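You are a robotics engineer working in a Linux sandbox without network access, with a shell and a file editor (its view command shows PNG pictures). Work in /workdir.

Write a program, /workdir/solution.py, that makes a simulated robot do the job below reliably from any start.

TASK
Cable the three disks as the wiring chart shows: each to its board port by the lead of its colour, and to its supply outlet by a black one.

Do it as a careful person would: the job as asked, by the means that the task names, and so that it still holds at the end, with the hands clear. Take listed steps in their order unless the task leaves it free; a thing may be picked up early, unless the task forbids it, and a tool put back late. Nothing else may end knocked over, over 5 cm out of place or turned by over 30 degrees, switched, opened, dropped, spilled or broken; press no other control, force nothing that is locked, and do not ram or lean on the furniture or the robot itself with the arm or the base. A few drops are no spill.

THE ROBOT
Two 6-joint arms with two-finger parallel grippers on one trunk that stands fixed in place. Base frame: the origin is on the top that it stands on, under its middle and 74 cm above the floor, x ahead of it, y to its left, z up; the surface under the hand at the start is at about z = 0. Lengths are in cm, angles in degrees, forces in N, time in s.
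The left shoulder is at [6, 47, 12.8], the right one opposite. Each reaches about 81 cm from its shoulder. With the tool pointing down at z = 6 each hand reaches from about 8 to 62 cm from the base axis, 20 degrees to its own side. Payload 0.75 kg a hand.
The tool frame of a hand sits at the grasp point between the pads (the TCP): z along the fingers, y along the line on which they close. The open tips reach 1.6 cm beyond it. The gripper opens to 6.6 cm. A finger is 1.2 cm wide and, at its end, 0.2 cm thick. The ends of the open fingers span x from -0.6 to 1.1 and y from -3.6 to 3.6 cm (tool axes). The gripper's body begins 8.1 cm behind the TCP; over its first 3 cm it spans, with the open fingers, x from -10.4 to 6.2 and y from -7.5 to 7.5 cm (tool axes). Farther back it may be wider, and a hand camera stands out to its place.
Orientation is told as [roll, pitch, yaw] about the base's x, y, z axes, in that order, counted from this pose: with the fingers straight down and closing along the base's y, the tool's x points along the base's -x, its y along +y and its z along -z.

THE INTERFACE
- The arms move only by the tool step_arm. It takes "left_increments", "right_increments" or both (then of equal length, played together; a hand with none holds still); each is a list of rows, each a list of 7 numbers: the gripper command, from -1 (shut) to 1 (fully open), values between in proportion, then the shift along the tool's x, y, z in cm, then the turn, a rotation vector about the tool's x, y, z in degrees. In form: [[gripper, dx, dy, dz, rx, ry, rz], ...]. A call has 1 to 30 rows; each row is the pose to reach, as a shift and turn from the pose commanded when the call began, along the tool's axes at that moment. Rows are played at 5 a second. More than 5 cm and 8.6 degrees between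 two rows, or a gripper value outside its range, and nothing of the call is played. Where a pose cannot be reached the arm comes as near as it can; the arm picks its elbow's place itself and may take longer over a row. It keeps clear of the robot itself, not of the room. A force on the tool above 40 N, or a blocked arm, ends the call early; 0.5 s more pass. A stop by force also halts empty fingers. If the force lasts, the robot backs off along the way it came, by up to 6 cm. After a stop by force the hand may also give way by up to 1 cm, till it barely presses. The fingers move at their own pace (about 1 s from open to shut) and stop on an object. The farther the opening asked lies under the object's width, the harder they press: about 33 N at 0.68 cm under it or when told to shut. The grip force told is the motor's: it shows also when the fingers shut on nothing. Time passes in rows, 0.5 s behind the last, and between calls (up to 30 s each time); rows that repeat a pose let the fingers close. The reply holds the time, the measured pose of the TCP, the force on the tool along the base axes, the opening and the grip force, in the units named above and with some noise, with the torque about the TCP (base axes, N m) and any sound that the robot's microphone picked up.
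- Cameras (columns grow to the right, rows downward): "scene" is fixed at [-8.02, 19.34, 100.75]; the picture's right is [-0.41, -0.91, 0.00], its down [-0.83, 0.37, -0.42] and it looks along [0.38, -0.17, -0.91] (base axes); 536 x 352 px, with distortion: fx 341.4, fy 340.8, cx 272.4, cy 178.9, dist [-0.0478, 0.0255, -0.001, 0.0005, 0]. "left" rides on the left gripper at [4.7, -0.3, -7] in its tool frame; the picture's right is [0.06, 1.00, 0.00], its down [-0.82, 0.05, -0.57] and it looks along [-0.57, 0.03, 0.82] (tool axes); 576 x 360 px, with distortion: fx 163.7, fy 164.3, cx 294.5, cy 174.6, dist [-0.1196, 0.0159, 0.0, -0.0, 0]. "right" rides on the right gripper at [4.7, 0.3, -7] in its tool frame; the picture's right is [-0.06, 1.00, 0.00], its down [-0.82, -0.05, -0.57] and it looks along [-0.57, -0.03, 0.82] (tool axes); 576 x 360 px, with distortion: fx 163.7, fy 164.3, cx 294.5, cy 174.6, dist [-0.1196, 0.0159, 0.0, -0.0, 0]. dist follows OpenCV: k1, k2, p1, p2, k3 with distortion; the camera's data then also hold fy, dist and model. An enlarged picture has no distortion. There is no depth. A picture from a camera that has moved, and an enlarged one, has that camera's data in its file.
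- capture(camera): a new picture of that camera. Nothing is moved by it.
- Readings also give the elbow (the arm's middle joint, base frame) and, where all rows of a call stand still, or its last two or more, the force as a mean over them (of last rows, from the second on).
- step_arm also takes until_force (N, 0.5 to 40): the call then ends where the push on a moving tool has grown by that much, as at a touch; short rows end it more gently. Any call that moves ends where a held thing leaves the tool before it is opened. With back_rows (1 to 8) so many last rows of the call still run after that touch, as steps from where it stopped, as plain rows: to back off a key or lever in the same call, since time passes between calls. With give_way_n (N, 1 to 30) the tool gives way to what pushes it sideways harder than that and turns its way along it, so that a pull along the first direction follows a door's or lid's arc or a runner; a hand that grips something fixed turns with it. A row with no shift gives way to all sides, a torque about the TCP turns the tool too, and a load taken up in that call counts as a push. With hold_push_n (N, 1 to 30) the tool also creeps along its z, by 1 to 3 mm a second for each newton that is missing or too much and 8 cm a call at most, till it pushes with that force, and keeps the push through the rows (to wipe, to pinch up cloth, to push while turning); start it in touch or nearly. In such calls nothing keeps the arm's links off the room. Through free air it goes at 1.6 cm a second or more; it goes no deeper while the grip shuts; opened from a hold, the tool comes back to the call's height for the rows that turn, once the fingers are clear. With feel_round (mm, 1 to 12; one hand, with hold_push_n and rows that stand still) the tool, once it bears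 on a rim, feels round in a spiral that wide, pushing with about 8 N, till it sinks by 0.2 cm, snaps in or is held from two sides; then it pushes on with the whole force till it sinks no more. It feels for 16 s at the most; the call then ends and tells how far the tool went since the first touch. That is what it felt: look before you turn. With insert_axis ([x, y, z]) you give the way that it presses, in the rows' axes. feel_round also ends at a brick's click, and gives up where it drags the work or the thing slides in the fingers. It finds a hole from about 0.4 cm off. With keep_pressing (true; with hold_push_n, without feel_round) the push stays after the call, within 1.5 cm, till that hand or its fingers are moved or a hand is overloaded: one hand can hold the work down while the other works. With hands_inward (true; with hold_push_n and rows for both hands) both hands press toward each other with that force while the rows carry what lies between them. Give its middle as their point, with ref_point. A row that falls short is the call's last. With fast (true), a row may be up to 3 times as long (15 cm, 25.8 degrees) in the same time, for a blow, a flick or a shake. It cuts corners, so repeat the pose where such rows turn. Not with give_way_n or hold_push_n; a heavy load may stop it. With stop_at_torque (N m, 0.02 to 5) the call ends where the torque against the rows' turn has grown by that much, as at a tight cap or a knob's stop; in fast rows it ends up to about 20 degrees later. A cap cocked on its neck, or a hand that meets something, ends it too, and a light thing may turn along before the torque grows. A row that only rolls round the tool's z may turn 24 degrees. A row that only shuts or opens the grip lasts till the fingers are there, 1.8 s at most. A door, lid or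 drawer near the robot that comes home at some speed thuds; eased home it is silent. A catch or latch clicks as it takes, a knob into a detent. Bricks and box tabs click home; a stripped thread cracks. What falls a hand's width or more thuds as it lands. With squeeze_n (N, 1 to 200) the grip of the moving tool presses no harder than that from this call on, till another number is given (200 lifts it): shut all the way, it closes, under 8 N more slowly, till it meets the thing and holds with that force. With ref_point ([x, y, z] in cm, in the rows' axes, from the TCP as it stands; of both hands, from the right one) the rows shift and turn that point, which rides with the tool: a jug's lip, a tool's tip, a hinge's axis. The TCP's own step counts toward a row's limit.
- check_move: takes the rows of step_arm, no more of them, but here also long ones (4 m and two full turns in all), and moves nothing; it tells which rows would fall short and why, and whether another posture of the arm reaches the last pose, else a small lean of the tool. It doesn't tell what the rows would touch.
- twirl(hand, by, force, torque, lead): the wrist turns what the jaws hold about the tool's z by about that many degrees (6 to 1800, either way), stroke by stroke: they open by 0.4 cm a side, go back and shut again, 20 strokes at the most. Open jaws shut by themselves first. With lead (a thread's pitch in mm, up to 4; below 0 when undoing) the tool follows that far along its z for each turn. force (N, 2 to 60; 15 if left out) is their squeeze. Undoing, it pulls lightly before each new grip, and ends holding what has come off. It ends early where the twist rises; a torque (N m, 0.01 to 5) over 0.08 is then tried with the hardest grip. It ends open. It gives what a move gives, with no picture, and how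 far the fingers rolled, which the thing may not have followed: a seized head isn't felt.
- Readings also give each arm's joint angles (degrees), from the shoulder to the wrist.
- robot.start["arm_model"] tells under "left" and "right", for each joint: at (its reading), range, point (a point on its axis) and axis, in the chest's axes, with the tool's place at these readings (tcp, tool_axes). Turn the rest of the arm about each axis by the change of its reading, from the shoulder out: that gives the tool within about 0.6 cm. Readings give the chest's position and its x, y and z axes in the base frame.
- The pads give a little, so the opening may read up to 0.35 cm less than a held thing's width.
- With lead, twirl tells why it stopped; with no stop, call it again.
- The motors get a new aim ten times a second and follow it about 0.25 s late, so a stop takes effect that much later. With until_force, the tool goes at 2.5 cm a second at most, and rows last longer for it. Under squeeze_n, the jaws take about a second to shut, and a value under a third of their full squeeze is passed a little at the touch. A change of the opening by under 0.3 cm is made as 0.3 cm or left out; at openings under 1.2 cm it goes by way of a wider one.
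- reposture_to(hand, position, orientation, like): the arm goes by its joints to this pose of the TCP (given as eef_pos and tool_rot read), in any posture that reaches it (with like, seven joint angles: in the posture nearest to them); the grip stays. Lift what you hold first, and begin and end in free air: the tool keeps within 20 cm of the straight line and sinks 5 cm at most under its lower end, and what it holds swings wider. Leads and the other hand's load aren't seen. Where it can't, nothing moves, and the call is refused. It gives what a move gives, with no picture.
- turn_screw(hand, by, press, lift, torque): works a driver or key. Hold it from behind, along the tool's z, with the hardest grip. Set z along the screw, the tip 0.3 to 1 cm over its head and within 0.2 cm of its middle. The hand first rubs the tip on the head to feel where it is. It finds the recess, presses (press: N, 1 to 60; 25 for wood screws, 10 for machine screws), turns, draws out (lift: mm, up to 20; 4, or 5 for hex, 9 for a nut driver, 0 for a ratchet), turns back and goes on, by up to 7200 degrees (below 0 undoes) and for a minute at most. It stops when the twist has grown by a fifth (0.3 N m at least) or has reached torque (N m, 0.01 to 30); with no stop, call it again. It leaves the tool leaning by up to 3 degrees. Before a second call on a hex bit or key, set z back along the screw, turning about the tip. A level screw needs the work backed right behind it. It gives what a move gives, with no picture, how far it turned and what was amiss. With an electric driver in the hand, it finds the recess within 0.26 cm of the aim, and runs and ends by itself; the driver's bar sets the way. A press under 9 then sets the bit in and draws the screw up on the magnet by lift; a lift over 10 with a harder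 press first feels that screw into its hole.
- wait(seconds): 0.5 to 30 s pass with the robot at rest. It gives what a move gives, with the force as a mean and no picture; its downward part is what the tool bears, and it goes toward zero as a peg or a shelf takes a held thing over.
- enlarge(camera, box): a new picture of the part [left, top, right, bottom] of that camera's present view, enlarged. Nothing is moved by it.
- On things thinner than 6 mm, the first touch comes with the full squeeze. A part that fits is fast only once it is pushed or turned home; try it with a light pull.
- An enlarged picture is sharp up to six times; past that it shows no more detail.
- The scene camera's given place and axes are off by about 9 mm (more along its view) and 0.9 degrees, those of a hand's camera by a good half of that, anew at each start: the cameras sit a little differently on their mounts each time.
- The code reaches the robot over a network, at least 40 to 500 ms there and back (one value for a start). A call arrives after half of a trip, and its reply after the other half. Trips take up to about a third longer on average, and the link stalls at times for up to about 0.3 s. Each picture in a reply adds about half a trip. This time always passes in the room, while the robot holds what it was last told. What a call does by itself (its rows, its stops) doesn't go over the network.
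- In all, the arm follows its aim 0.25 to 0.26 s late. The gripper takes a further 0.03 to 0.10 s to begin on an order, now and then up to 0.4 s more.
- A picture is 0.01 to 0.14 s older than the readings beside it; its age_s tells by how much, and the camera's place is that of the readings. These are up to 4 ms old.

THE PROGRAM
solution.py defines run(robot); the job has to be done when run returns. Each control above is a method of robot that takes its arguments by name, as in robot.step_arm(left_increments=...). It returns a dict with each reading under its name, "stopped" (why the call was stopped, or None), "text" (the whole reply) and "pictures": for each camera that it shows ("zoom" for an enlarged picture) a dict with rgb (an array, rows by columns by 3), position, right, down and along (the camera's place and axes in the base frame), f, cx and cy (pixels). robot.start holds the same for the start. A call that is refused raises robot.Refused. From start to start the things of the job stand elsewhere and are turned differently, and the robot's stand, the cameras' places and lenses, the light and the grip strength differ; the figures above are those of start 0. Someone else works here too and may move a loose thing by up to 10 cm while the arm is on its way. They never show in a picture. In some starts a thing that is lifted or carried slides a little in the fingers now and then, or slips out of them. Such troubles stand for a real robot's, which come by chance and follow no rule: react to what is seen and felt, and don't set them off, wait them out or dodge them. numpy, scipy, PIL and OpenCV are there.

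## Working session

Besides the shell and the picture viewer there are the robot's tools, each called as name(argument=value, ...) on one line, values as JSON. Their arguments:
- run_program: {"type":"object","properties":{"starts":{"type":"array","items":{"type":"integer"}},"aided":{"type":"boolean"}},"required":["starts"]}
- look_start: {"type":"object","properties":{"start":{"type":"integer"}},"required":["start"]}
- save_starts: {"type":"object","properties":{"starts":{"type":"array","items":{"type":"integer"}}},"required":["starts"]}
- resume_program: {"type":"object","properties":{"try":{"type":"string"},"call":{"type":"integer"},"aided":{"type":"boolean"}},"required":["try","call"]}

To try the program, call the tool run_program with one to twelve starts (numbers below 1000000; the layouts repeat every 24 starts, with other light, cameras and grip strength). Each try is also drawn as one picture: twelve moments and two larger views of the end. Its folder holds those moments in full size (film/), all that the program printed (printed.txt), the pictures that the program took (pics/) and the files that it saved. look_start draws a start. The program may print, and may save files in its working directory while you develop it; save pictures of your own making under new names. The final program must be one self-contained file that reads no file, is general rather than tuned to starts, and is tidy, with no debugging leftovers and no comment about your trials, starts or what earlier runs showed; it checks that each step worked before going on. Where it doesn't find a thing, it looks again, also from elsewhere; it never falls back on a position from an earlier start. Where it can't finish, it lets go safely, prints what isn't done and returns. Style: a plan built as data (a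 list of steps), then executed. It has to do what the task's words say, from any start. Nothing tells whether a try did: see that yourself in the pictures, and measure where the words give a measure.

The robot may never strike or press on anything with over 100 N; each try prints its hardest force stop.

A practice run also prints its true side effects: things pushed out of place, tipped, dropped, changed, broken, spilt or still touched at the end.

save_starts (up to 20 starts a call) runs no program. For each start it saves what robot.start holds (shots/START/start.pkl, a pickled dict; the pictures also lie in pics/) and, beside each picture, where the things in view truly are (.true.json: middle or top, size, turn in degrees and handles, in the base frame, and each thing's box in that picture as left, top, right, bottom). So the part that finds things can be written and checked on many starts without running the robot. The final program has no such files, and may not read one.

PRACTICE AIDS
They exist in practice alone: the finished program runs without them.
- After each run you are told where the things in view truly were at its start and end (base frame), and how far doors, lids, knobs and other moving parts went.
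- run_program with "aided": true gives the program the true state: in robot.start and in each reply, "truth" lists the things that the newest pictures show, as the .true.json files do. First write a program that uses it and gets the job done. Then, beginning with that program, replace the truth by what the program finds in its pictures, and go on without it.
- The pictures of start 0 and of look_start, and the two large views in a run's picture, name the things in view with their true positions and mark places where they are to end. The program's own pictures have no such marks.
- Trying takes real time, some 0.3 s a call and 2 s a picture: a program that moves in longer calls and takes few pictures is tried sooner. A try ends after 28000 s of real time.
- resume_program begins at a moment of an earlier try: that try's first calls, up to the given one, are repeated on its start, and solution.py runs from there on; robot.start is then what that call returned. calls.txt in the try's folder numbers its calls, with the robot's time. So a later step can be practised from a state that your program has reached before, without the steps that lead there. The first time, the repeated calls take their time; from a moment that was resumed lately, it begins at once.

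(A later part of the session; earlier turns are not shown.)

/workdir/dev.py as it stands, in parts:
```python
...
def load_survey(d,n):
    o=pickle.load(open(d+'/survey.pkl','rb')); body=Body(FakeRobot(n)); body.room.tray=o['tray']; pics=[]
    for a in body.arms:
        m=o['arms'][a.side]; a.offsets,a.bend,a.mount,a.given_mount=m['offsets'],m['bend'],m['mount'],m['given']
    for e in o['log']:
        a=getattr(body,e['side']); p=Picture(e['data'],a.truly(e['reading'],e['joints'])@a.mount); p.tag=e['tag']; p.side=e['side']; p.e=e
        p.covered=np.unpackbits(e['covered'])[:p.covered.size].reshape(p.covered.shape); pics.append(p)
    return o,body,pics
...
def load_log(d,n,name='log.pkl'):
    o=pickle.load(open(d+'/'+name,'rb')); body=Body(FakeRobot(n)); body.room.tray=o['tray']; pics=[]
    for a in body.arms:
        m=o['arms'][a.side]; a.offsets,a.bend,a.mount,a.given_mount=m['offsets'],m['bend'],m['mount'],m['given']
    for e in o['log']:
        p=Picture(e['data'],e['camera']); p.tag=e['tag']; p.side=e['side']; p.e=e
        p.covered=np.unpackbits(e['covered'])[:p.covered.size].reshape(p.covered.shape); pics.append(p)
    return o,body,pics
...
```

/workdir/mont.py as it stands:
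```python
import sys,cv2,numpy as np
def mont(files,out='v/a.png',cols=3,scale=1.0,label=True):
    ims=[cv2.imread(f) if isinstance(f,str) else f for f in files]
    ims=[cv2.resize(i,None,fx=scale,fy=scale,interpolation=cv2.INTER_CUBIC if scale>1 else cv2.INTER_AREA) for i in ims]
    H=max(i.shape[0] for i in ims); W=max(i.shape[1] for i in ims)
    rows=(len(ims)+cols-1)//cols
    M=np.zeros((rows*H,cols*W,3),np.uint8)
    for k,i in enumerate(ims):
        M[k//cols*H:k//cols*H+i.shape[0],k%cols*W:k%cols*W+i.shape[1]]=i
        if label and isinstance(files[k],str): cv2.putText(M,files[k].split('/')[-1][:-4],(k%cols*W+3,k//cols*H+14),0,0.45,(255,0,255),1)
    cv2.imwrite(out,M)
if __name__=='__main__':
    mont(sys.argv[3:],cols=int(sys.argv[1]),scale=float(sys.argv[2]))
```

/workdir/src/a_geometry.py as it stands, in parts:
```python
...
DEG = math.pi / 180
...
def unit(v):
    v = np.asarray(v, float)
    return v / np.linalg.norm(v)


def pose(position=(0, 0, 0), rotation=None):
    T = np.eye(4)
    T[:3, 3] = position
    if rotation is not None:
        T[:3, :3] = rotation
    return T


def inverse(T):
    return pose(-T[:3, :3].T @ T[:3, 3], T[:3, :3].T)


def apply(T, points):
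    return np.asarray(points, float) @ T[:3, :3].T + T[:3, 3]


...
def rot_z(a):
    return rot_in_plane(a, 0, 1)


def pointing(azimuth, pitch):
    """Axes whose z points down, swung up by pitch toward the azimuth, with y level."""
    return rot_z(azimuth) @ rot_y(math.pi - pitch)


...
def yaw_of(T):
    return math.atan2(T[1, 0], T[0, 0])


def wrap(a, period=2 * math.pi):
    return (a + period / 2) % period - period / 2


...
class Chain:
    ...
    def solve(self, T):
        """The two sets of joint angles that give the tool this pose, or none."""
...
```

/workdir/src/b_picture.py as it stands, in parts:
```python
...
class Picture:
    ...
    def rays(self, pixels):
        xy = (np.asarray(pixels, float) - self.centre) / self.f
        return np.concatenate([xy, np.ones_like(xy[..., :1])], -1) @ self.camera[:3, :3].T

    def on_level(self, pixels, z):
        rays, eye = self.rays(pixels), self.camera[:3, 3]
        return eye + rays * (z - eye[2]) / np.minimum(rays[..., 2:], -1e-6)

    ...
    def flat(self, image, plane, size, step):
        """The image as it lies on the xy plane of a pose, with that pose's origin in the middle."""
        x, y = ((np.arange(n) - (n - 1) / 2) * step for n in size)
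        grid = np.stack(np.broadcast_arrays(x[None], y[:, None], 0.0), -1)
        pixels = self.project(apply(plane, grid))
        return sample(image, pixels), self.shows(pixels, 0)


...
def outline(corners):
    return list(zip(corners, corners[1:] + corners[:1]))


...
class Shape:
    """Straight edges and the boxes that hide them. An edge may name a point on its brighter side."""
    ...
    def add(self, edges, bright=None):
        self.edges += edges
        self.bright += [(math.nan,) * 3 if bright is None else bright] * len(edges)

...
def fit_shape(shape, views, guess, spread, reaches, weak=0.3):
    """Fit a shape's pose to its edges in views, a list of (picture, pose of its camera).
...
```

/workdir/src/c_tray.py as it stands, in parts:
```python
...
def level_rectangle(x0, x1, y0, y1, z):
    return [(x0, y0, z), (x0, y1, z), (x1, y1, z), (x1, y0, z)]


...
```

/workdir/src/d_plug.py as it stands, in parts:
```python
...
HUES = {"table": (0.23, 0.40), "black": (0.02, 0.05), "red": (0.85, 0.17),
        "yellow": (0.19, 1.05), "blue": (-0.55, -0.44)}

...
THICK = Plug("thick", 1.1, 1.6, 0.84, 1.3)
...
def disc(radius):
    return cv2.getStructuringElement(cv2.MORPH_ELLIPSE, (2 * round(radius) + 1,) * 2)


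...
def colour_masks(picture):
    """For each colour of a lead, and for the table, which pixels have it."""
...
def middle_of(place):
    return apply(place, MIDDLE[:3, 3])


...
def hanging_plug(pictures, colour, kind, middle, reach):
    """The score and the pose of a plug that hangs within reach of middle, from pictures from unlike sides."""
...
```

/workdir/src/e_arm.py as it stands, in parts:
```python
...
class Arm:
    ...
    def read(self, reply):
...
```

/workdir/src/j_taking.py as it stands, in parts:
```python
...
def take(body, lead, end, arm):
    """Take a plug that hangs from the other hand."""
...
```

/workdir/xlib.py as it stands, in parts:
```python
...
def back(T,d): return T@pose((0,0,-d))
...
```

View /workdir/v/a.png

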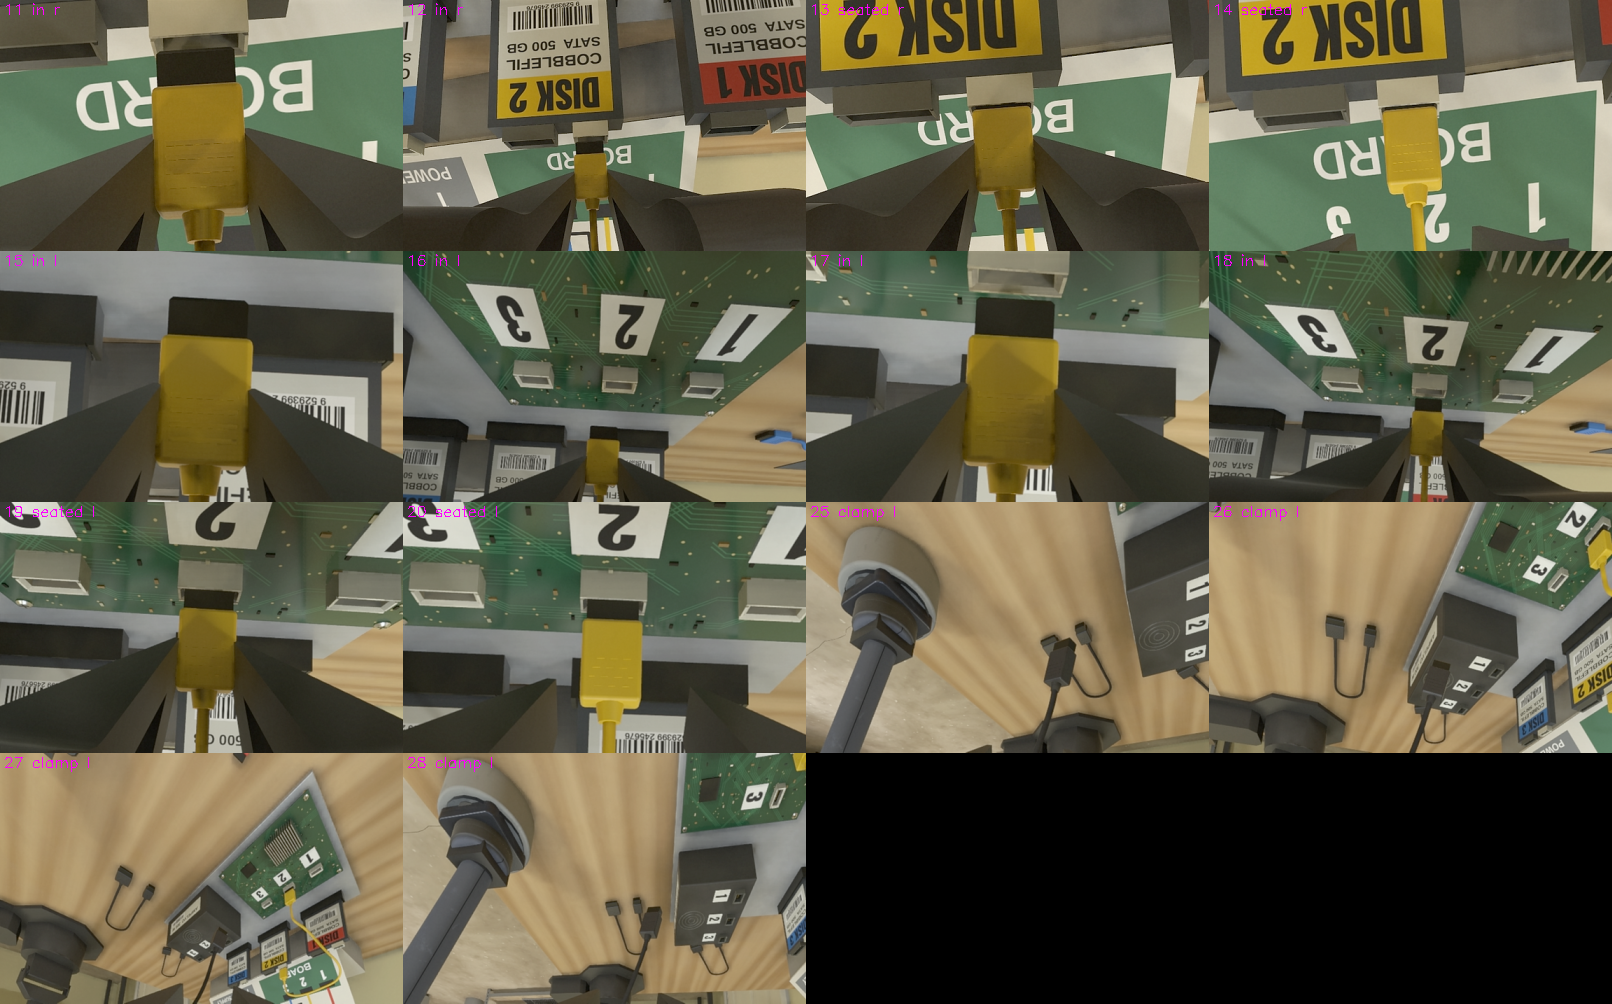

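```bash
cd /workdir && cat > t4.py <<'EOF'
from dev import *
o,body,pics=load_log('runs/019_start0',0)
px={25:(1062-806,662-502),26:(1436-1209,682-502),27:(228,944-753),28:(653-403,922-753)}
A=np.zeros((3,3)); b=np.zeros(3)
for i,u in px.items():
    d=unit(pics[i].rays(np.array(u)/0.7)); M=np.eye(3)-np.outer(d,d); A+=M; b+=M@pics[i].camera[:3,3]; print(pics[i].camera[:3,3],pics[i].f)
print(np.linalg.solve(A,b))
for ids in ((25,28),(25,26,28),(25,26,27,28),(28,)):
    sc,T=hanging_plug([pics[i] for i in ids],'black',THICK,np.array([17.3,0,18]),5); print(ids,sc,middle_of(T),T[:3,2],yaw_of(T)/DEG)
ims=[]
for i in (25,26,27,28):
    m=colour_masks(pics[i]); ims.append(np.dstack([m['black']*255,m['blue']*255,m['yellow']*255]).astype(np.uint8))
mont(ims,cols=2,scale=0.8)
EOF
python3 t4.py
```

```text
[26.13 15.43 32.68] 407.5
[12.82 17.02 33.12] 406.9
[ 4.9  14.78 35.38] 286.2
[20.77 19.08 35.55] 333.3
[20.37  0.57 19.55]
(25, 28) 0.5322139847953364 [20.27 -0.13 18.87] [ 0.19 -0.02 -0.98] 75.15637046596447
(25, 26, 28) 0.37375420048123315 [20.14 -0.48 18.7 ] [ 0.31  0.15 -0.94] 126.92990365961838
(25, 26, 27, 28) 0.15017000759873433 [20.2   0.02 19.37] [ 0.35  0.57 -0.74] 82.26067858766451
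(28,) 0.4775770902633667 [19.91 -5.79 13.62] [ 0.29  0.04 -0.95] -132.16932920508438
```

View /workdir/v/a.png

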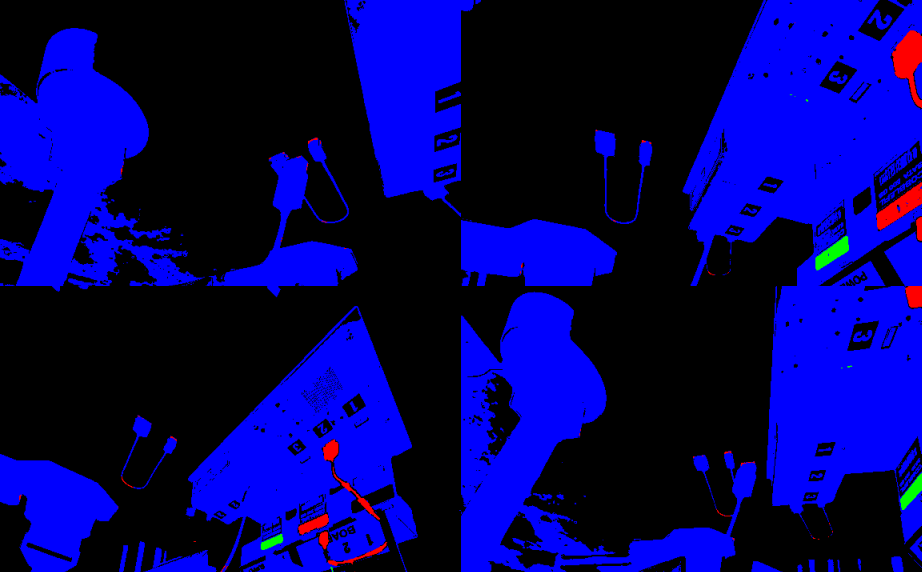

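```bash
cd /workdir && cat > t5.py <<'EOF'
from dev import *
def green_quad(p):
    light=np.log(p.soft**2+4); hue=light[...,:2]-light[...,1:]
    m=((hue[...,0]<-0.3)&(hue[...,1]>0.1)).astype(np.uint8)
    m=cv2.morphologyEx(m,cv2.MORPH_OPEN,disc(1))
    cs,_=cv2.findContours(m,cv2.RETR_EXTERNAL,cv2.CHAIN_APPROX_NONE); c=cv2.convexHull(max(cs,key=cv2.contourArea))
    q=cv2.approxPolyDP(c,8,True)[:,0]; return q,np.median(hue[m>0],0)
def tri(obs):
    A=np.zeros((3,3)); b=np.zeros(3)
    for p,u in obs:
        d=unit(p.rays(u)); M=np.eye(3)-np.outer(d,d); A+=M; b+=M@p.camera[:3,3]
    return np.linalg.solve(A,b)
if __name__=='__main__':
  for n in (5,8,9,10,11,12,14,16,21):
    o,body,pics=load_survey(f'runs/017_start{n}',n); P=[p for p in pics if p.tag=='chart']
    Q=[green_quad(p) for p in P]
    if len(P)<2 or any(len(q[0])!=4 for q in Q): print(n,'bad',[len(q[0]) for q in Q]); continue
    def order(q):
        q=q[np.argsort(q[:,1]-0.0*q[:,0])]; c=q.mean(0); return q[np.argsort(np.arctan2(*(q-c).T[::-1]))]
    X=np.array([tri([(p,order(q[0])[k]) for p,q in zip(P,Q)]) for k in range(4)])
    Xt=apply(inverse(o['tray']),X); nrm=unit(np.cross(X[2]-X[0],X[3]-X[1]))
    print(n,Xt.mean(0),np.linalg.norm(np.diff(np.vstack([X,X[0]]),axis=0),axis=1),'lean',np.arcsin(nrm[2])/DEG,'yaw',wrap(np.arctan2(nrm[1],nrm[0])-yaw_of(o['tray']),np.pi)/DEG,Q[0][1])
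EOF
python3 t5.py
```

```text
5 [21.05 -1.45 11.68] [18.15  7.54 17.71  7.82] lean -23.178266062887985 yaw -3.9574486308343007 [-0.44  0.25]
8 [25.63  1.28 11.3 ] [18.25  7.57 17.75  7.56] lean -23.418815318240316 yaw -4.319243572487293 [-0.41  0.37]
9 [20.03  8.06 11.54] [18.3   7.49 18.21  7.4 ] lean -29.668163621227848 yaw -8.216829983431099 [-0.35  0.36]
10 bad [3, 4]
11 [22.39 11.41 11.76] [18.06  7.37 17.83  7.38] lean -24.201914099238618 yaw 0.575332288481594 [-0.39  0.33]
12 [25.66  5.74  4.4 ] [51.39 17.3  15.44 53.51] lean 30.820577445148356 yaw -5.830360405957824 [-0.4   0.34]
14 [22.46 15.11 11.01] [18.91  7.57 18.99  7.34] lean -29.28391875424374 yaw -13.11738037133399 [-0.4   0.38]
16 [26.36  0.02 11.33] [18.02  7.56 17.78  7.44] lean -23.944289407286398 yaw -8.03839867462534 [-0.37  0.36]
21 [28.85  4.81 12.  ] [17.76  6.74 17.49  7.16] lean -22.083880201381138 yaw -4.718348300292026 [-0.39  0.32]
```

```bash
cd /workdir && cat > t6.py <<'EOF'
from t5 import *
ims=[]
for n,k in ((8,1),(16,1)):
    o,body,pics=load_survey(f'runs/017_start{n}',n); P=[p for p in pics if p.tag=='chart']; Q=[green_quad(p) for p in P]
    def order(q):
        c=q.mean(0); return q[np.argsort(np.arctan2(*(q-c).T[::-1]))]
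    X=np.array([tri([(p,order(q[0])[k]) for p,q in zip(P,Q)]) for k in range(4)])
    nrm=unit(np.cross(X[2]-X[0],X[3]-X[1])); yaw=wrap(np.arctan2(nrm[1],nrm[0]),np.pi)
    # x right, y down, z into the card
    def frame(x): 
        z=pointing(x[3],x[4])[:,2]; return pose(x[:3],np.column_stack([-pointing(x[3],0)[:,1],np.cross(z,-pointing(x[3],0)[:,1]),z]))
    x=np.r_[X.mean(0),yaw,65*DEG]
    def res(x):
        A,B=[cv2.GaussianBlur(p.flat(p.root.mean(2),frame(x)@pose((11,-9,0)),(200,130),0.2)[0],(0,0),1.0) for p in P]
        m=np.logical_and(*[p.flat(p.root.mean(2),frame(x0)@pose((11,-9,0)),(200,130),0.2)[1] for p in P]); A,B=A[m],B[m]
        return (A-A.mean())/A.std()-(B-B.mean())/B.std()
    x0=x.copy(); f=lambda y: np.r_[x0[:3]+frame(x0)[:3,2]*(y[0]-1),x0[3:]+(y[1:]-1)*0.1]
    x=f(least_squares(lambda y:res(f(y)),np.ones(3),diff_step=0.03).x); print(x[:3],x[3:]/DEG)
    im=P[0].flat(P[0].rgb,frame(x)@pose((12,-8,0)),(800,650),1/16)[0][...,::-1].copy()
    for u in range(-12,37,2): cv2.line(im,(int(399.5+(u-12)*16),0),(int(399.5+(u-12)*16),650),(255,0,255) if u%10==0 else (255,200,200),1)
    for v in range(-28,13,2): cv2.line(im,(0,int(324.5+(v+8)*16)),(800,int(324.5+(v+8)*16)),(255,0,255) if v%10==0 else (255,200,200),1)
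    ims.append(im)
mont(ims,cols=2)
EOF
python3 t6.py
```

```text
[53.18 -4.11 11.29] [-2.44 60.78]
[ 54.07 -22.98  11.46] [ 1.23 60.23]
```

View /workdir/v/a.png

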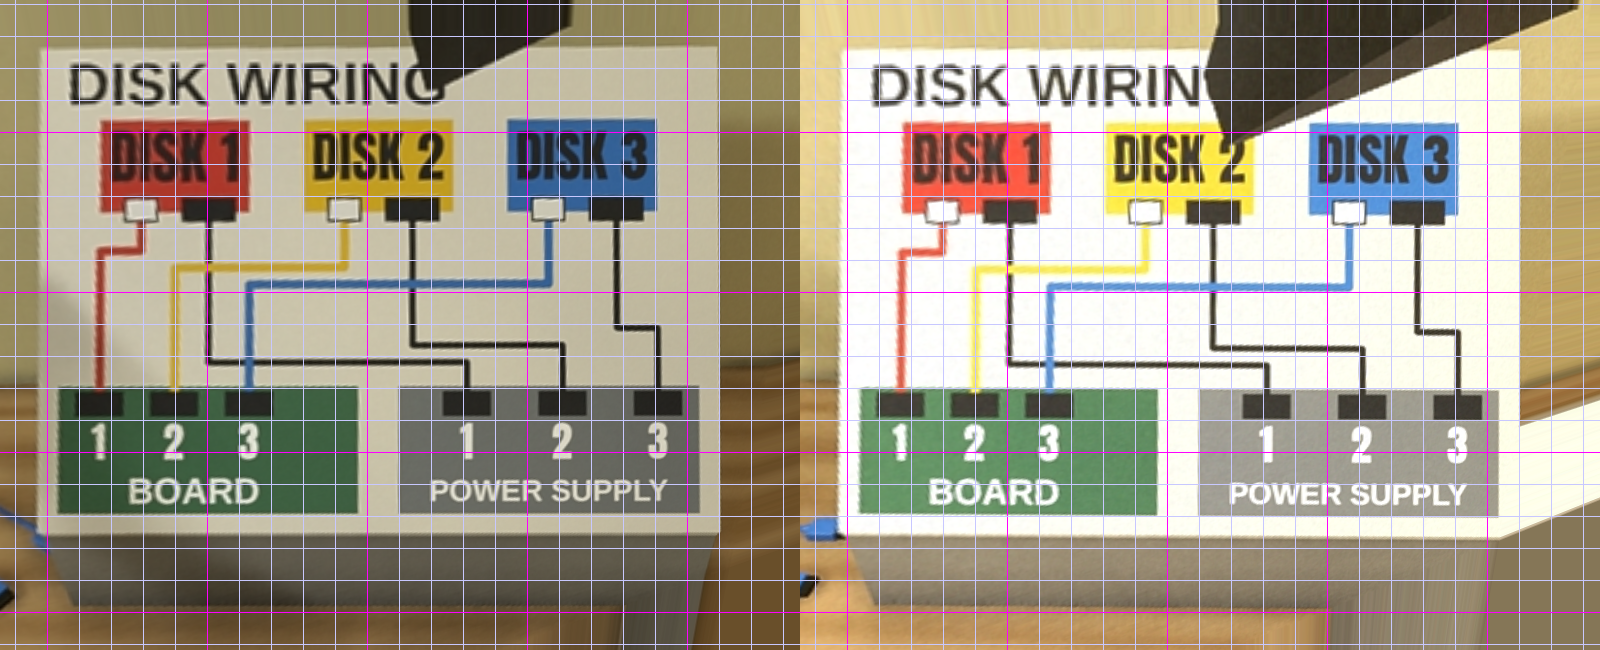

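```bash
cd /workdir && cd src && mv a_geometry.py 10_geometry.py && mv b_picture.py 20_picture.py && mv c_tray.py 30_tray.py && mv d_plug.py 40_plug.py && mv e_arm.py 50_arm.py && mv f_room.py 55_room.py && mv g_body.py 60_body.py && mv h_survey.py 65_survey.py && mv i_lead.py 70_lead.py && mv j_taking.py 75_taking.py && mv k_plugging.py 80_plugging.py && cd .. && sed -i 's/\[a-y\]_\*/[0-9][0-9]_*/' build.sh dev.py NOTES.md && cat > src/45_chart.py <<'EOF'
# ---------------------------------------------------------------- the wiring chart

# The chart's frame lies on the table under the middle of the card's lower edge, with x to the back.
# On the card, x runs to the right from there and y downward.
CARD = pose((0, 0, 6.95), pointing(0, 60 * DEG) @ rot_z(-90 * DEG) @ rot_z(math.pi))
STAND = (0, 17, -21.3, 21.3, 0, 7)
SHEET = (-21.2, 21.2, -30.4, 0, 0, 3)
GREEN_FIELD = (-20.0, -1.3, -9.2, -1.25)
FIELDS = [GREEN_FIELD, (1.3, 20.0, -9.2, -1.25)] + [(x - 4.65, x + 4.65, -25.9, -20.2) for x in (-12.7, 0, 12.7)]
DATA_LINES, POWER_LINES = (-14.85, -2.15, 10.55), (-10.6, 2.1, 14.8)
PORT_LINES, OUTLET_LINES = (-17.45, -12.8, -8.1), (5.5, 11.5, 17.5)
LINES_FROM, LINES_TO = -19.3, -9.5
INKS = {"paper": (1, 1, 1), "black": (0.25, 0.25, 0.25), "red": (0.9, 0.35, 0.3),
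        "yellow": (1, 0.88, 0.35), "blue": (0.35, 0.55, 0.9)}


def chart_shape():
    shape = Shape()
    for field in FIELDS:
        corners = apply(CARD, level_rectangle(*field, 0))
        for a, b in outline(list(corners)):
            shape.add([(a, b)], tuple(a + b - corners.mean(0)))
    return shape


CHART = chart_shape()


def find_chart(picture, yaw):
    """The chart's pose, or None. It is sought round each patch of the green of its board field."""
    _, _, stats, centres = cv2.connectedComponentsWithStats(colour_masks(picture)["green"].astype(np.uint8))
    field = apply(CARD, np.mean(level_rectangle(*GREEN_FIELD, 0), 0))
    spread, fits = np.array([1.5, 1.5, 0.3, 0.5 * DEG, 1 * DEG, 5 * DEG]), [(None, 0.55)]
    for centre in centres[1:][stats[1:, cv2.CC_STAT_AREA] > 600]:
        for turn in range(-30, 31, 5):
            guess = pose(picture.on_level(centre, field[2]), rot_z(yaw + turn * DEG)) @ pose(-field)
            fits.append(fit_shape(CHART, [(picture, picture.camera)], guess, spread, (16, 12, 8, 5, 3, 2, 2)))
    return max(fits, key=lambda fit: fit[1])[0]


def read_chart(picture, chart):
    """For each disk its lead's colour, its board port and its supply outlet; None if that isn't clear."""
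    step, size = 0.1, (400, round((LINES_TO - LINES_FROM) / 0.1))
    flat, _ = picture.flat(picture.rgb, chart @ CARD @ pose((0, (LINES_FROM + LINES_TO) / 2, 0)), size, step)
    tint = flat / np.maximum(cv2.morphologyEx(cv2.blur(flat, (3, 3)), cv2.MORPH_CLOSE, disc(9)), 1.0)
    label = np.argmin([np.linalg.norm(tint - value, axis=2) for value in INKS.values()], axis=0)
    inks = {name: cv2.dilate(np.uint8(label == k), disc(3)) for k, name in enumerate(INKS)}

    def joined(colour, start, end):
        """How completely a line runs down from start, across, and down again to end."""
        a, b = (round(x / step + size[0] / 2) for x in (start, end))
        ink = inks[colour]
        return max(min(ink[:row, a].mean(), ink[row, min(a, b):max(a, b) + 1].mean(), ink[row:, b].mean())
                   for row in range(4, size[1] - 4, 2))

    orders = list(itertools.permutations(range(3)))
    data = max((min(map(joined, colours, DATA_LINES, np.take(PORT_LINES, order))), colours, order)
               for colours in itertools.permutations(("red", "yellow", "blue")) for order in orders)
    power = max((min(map(joined, ["black"] * 3, POWER_LINES, np.take(OUTLET_LINES, order))), order) for order in orders)
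    if min(data[0], power[0]) < 0.8:
        return None
    return {disk + 1: (data[1][disk], data[2][disk] + 1, power[1][disk] + 1) for disk in range(3)}


EOF
python3 - <<'EOF'
s=open('/workdir/src/40_plug.py').read()
s=s.replace('''"yellow": (0.19, 1.05), "blue": (-0.55, -0.44)}''','''"yellow": (0.19, 1.05), "blue": (-0.55, -0.44), "green": (-0.4, 0.34)}''')
open('/workdir/src/40_plug.py','w').write(s)
EOF
cat > t6.py <<'EOF'
from dev import *
print(CARD)
for n in (5,8,9,10,11,12,14,16,21):
    o,body,pics=load_survey(f'runs/017_start{n}',n)
    for p in pics:
        if p.tag=='chart':
            t=time.time(); C=find_chart(p,yaw_of(o['tray']))
            print(n,None if C is None else (C[:3,3],round(yaw_of(C)/DEG,1),apply(inverse(o['tray']),C[:3,3]),read_chart(p,C)),round(time.time()-t,1))
EOF
python3 t6.py
```

```text
[[-0.    0.5   0.87  0.  ]
 [ 1.    0.    0.    0.  ]
 [-0.    0.87 -0.5   6.95]
 [ 0.    0.    0.    1.  ]]
5 None 0.5
5 None 0.5
8 None 0.4
8 None 0.4
9 None 0.4
9 None 0.4
10 None 0.4
10 None 0.4
11 None 0.4
11 None 0.4
12 None 0.4
12 None 0.4
14 None 0.5
14 None 0.3
16 None 0.4
16 None 0.4
21 None 0.3
21 None 0.3
```

```bash
cd /workdir && sed -i 's/ @ rot_z(-90 \* DEG) @ rot_z(math.pi))/ @ rot_z(-90 * DEG))/' src/45_chart.py && python3 t6.py
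```

```text
[[-0.   -0.5   0.87  0.  ]
 [-1.    0.    0.    0.  ]
 [-0.   -0.87 -0.5   6.95]
 [ 0.    0.    0.    1.  ]]
5 (array([ 41.71, -16.44,   0.1 ]), -0.4, array([ 17.71, -11.69,   0.02]), {1: ('red', 1, 1), 2: ('yellow', 2, 2), 3: ('blue', 3, 3)}) 0.7
5 (array([ 41.83, -16.66,   0.  ]), -0.6, array([ 17.81, -11.91,  -0.08]), {1: ('red', 1, 1), 2: ('yellow', 2, 2), 3: ('blue', 3, 3)}) 0.6
8 (array([ 50.29, -14.71,  -0.04]), -2.5, array([22.5 , -9.26, -0.02]), {1: ('red', 1, 1), 2: ('yellow', 2, 2), 3: ('blue', 3, 3)}) 0.6
8 (array([ 50.15, -14.73,  -0.2 ]), -2.6, array([22.36, -9.28, -0.18]), None) 0.3
9 (array([45.97, -1.  ,  0.23]), 1.2, array([16.41, -2.31,  0.08]), {1: ('red', 1, 1), 2: ('yellow', 2, 2), 3: ('blue', 3, 3)}) 0.4
9 (array([45.95, -0.96,  0.12]), 1.2, array([16.4 , -2.27, -0.02]), {1: ('red', 1, 1), 2: ('yellow', 2, 2), 3: ('blue', 3, 3)}) 0.3
10 (array([ 51.91, -15.55,   0.04]), -4.8, array([ 19.46, -10.59,   0.01]), {1: ('red', 1, 1), 2: ('yellow', 2, 2), 3: ('blue', 3, 3)}) 0.3
10 (array([ 51.81, -15.91,   0.03]), -5.0, array([ 19.37, -10.96,   0.  ]), {1: ('red', 1, 1), 2: ('yellow', 2, 2), 3: ('blue', 3, 3)}) 0.4
11 (array([49.22,  0.09,  0.02]), 1.7, array([20.71,  0.81, -0.04]), {1: ('red', 1, 1), 2: ('yellow', 2, 2), 3: ('blue', 3, 3)}) 0.3
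11 (array([49.27, -0.16,  0.05]), 1.4, array([20.77,  0.56, -0.01]), {1: ('red', 1, 1), 2: ('yellow', 2, 2), 3: ('blue', 3, 3)}) 0.3
12 (array([ 51.74, -10.36,   0.18]), -0.7, array([17.89, -4.84,  0.09]), {1: ('red', 1, 1), 2: ('yellow', 2, 2), 3: ('blue', 3, 3)}) 0.3
12 (array([ 51.89, -10.52,  -0.06]), -0.9, array([18.04, -5.01, -0.14]), {1: ('red', 1, 1), 2: ('yellow', 2, 2), 3: ('blue', 3, 3)}) 0.5
14 (array([46.32,  5.66, -0.12]), -5.0, array([18.15,  4.55, -0.12]), {1: ('red', 1, 1), 2: ('yellow', 2, 2), 3: ('blue', 3, 3)}) 0.6
14 (array([46.25,  5.78,  0.02]), -4.8, array([18.09,  4.67,  0.02]), {1: ('red', 1, 1), 2: ('yellow', 2, 2), 3: ('blue', 3, 3)}) 0.4
16 (array([ 51.86, -33.67,  -0.09]), 0.8, array([ 22.44, -10.22,  -0.09]), {1: ('red', 1, 1), 2: ('yellow', 2, 2), 3: ('blue', 3, 3)}) 0.3
16 (array([ 51.89, -33.74,  -0.03]), 0.7, array([ 22.46, -10.3 ,  -0.03]), {1: ('red', 1, 1), 2: ('yellow', 2, 2), 3: ('blue', 3, 3)}) 0.4
21 (array([ 53.52, -11.44,  -0.05]), -0.2, array([27.09, -5.51, -0.03]), None) 0.3
21 (array([ 53.31, -12.04,   0.04]), -0.5, array([26.88, -6.11,  0.07]), {1: ('red', 1, 1), 2: ('yellow', 2, 2), 3: ('blue', 3, 3)}) 0.3
```

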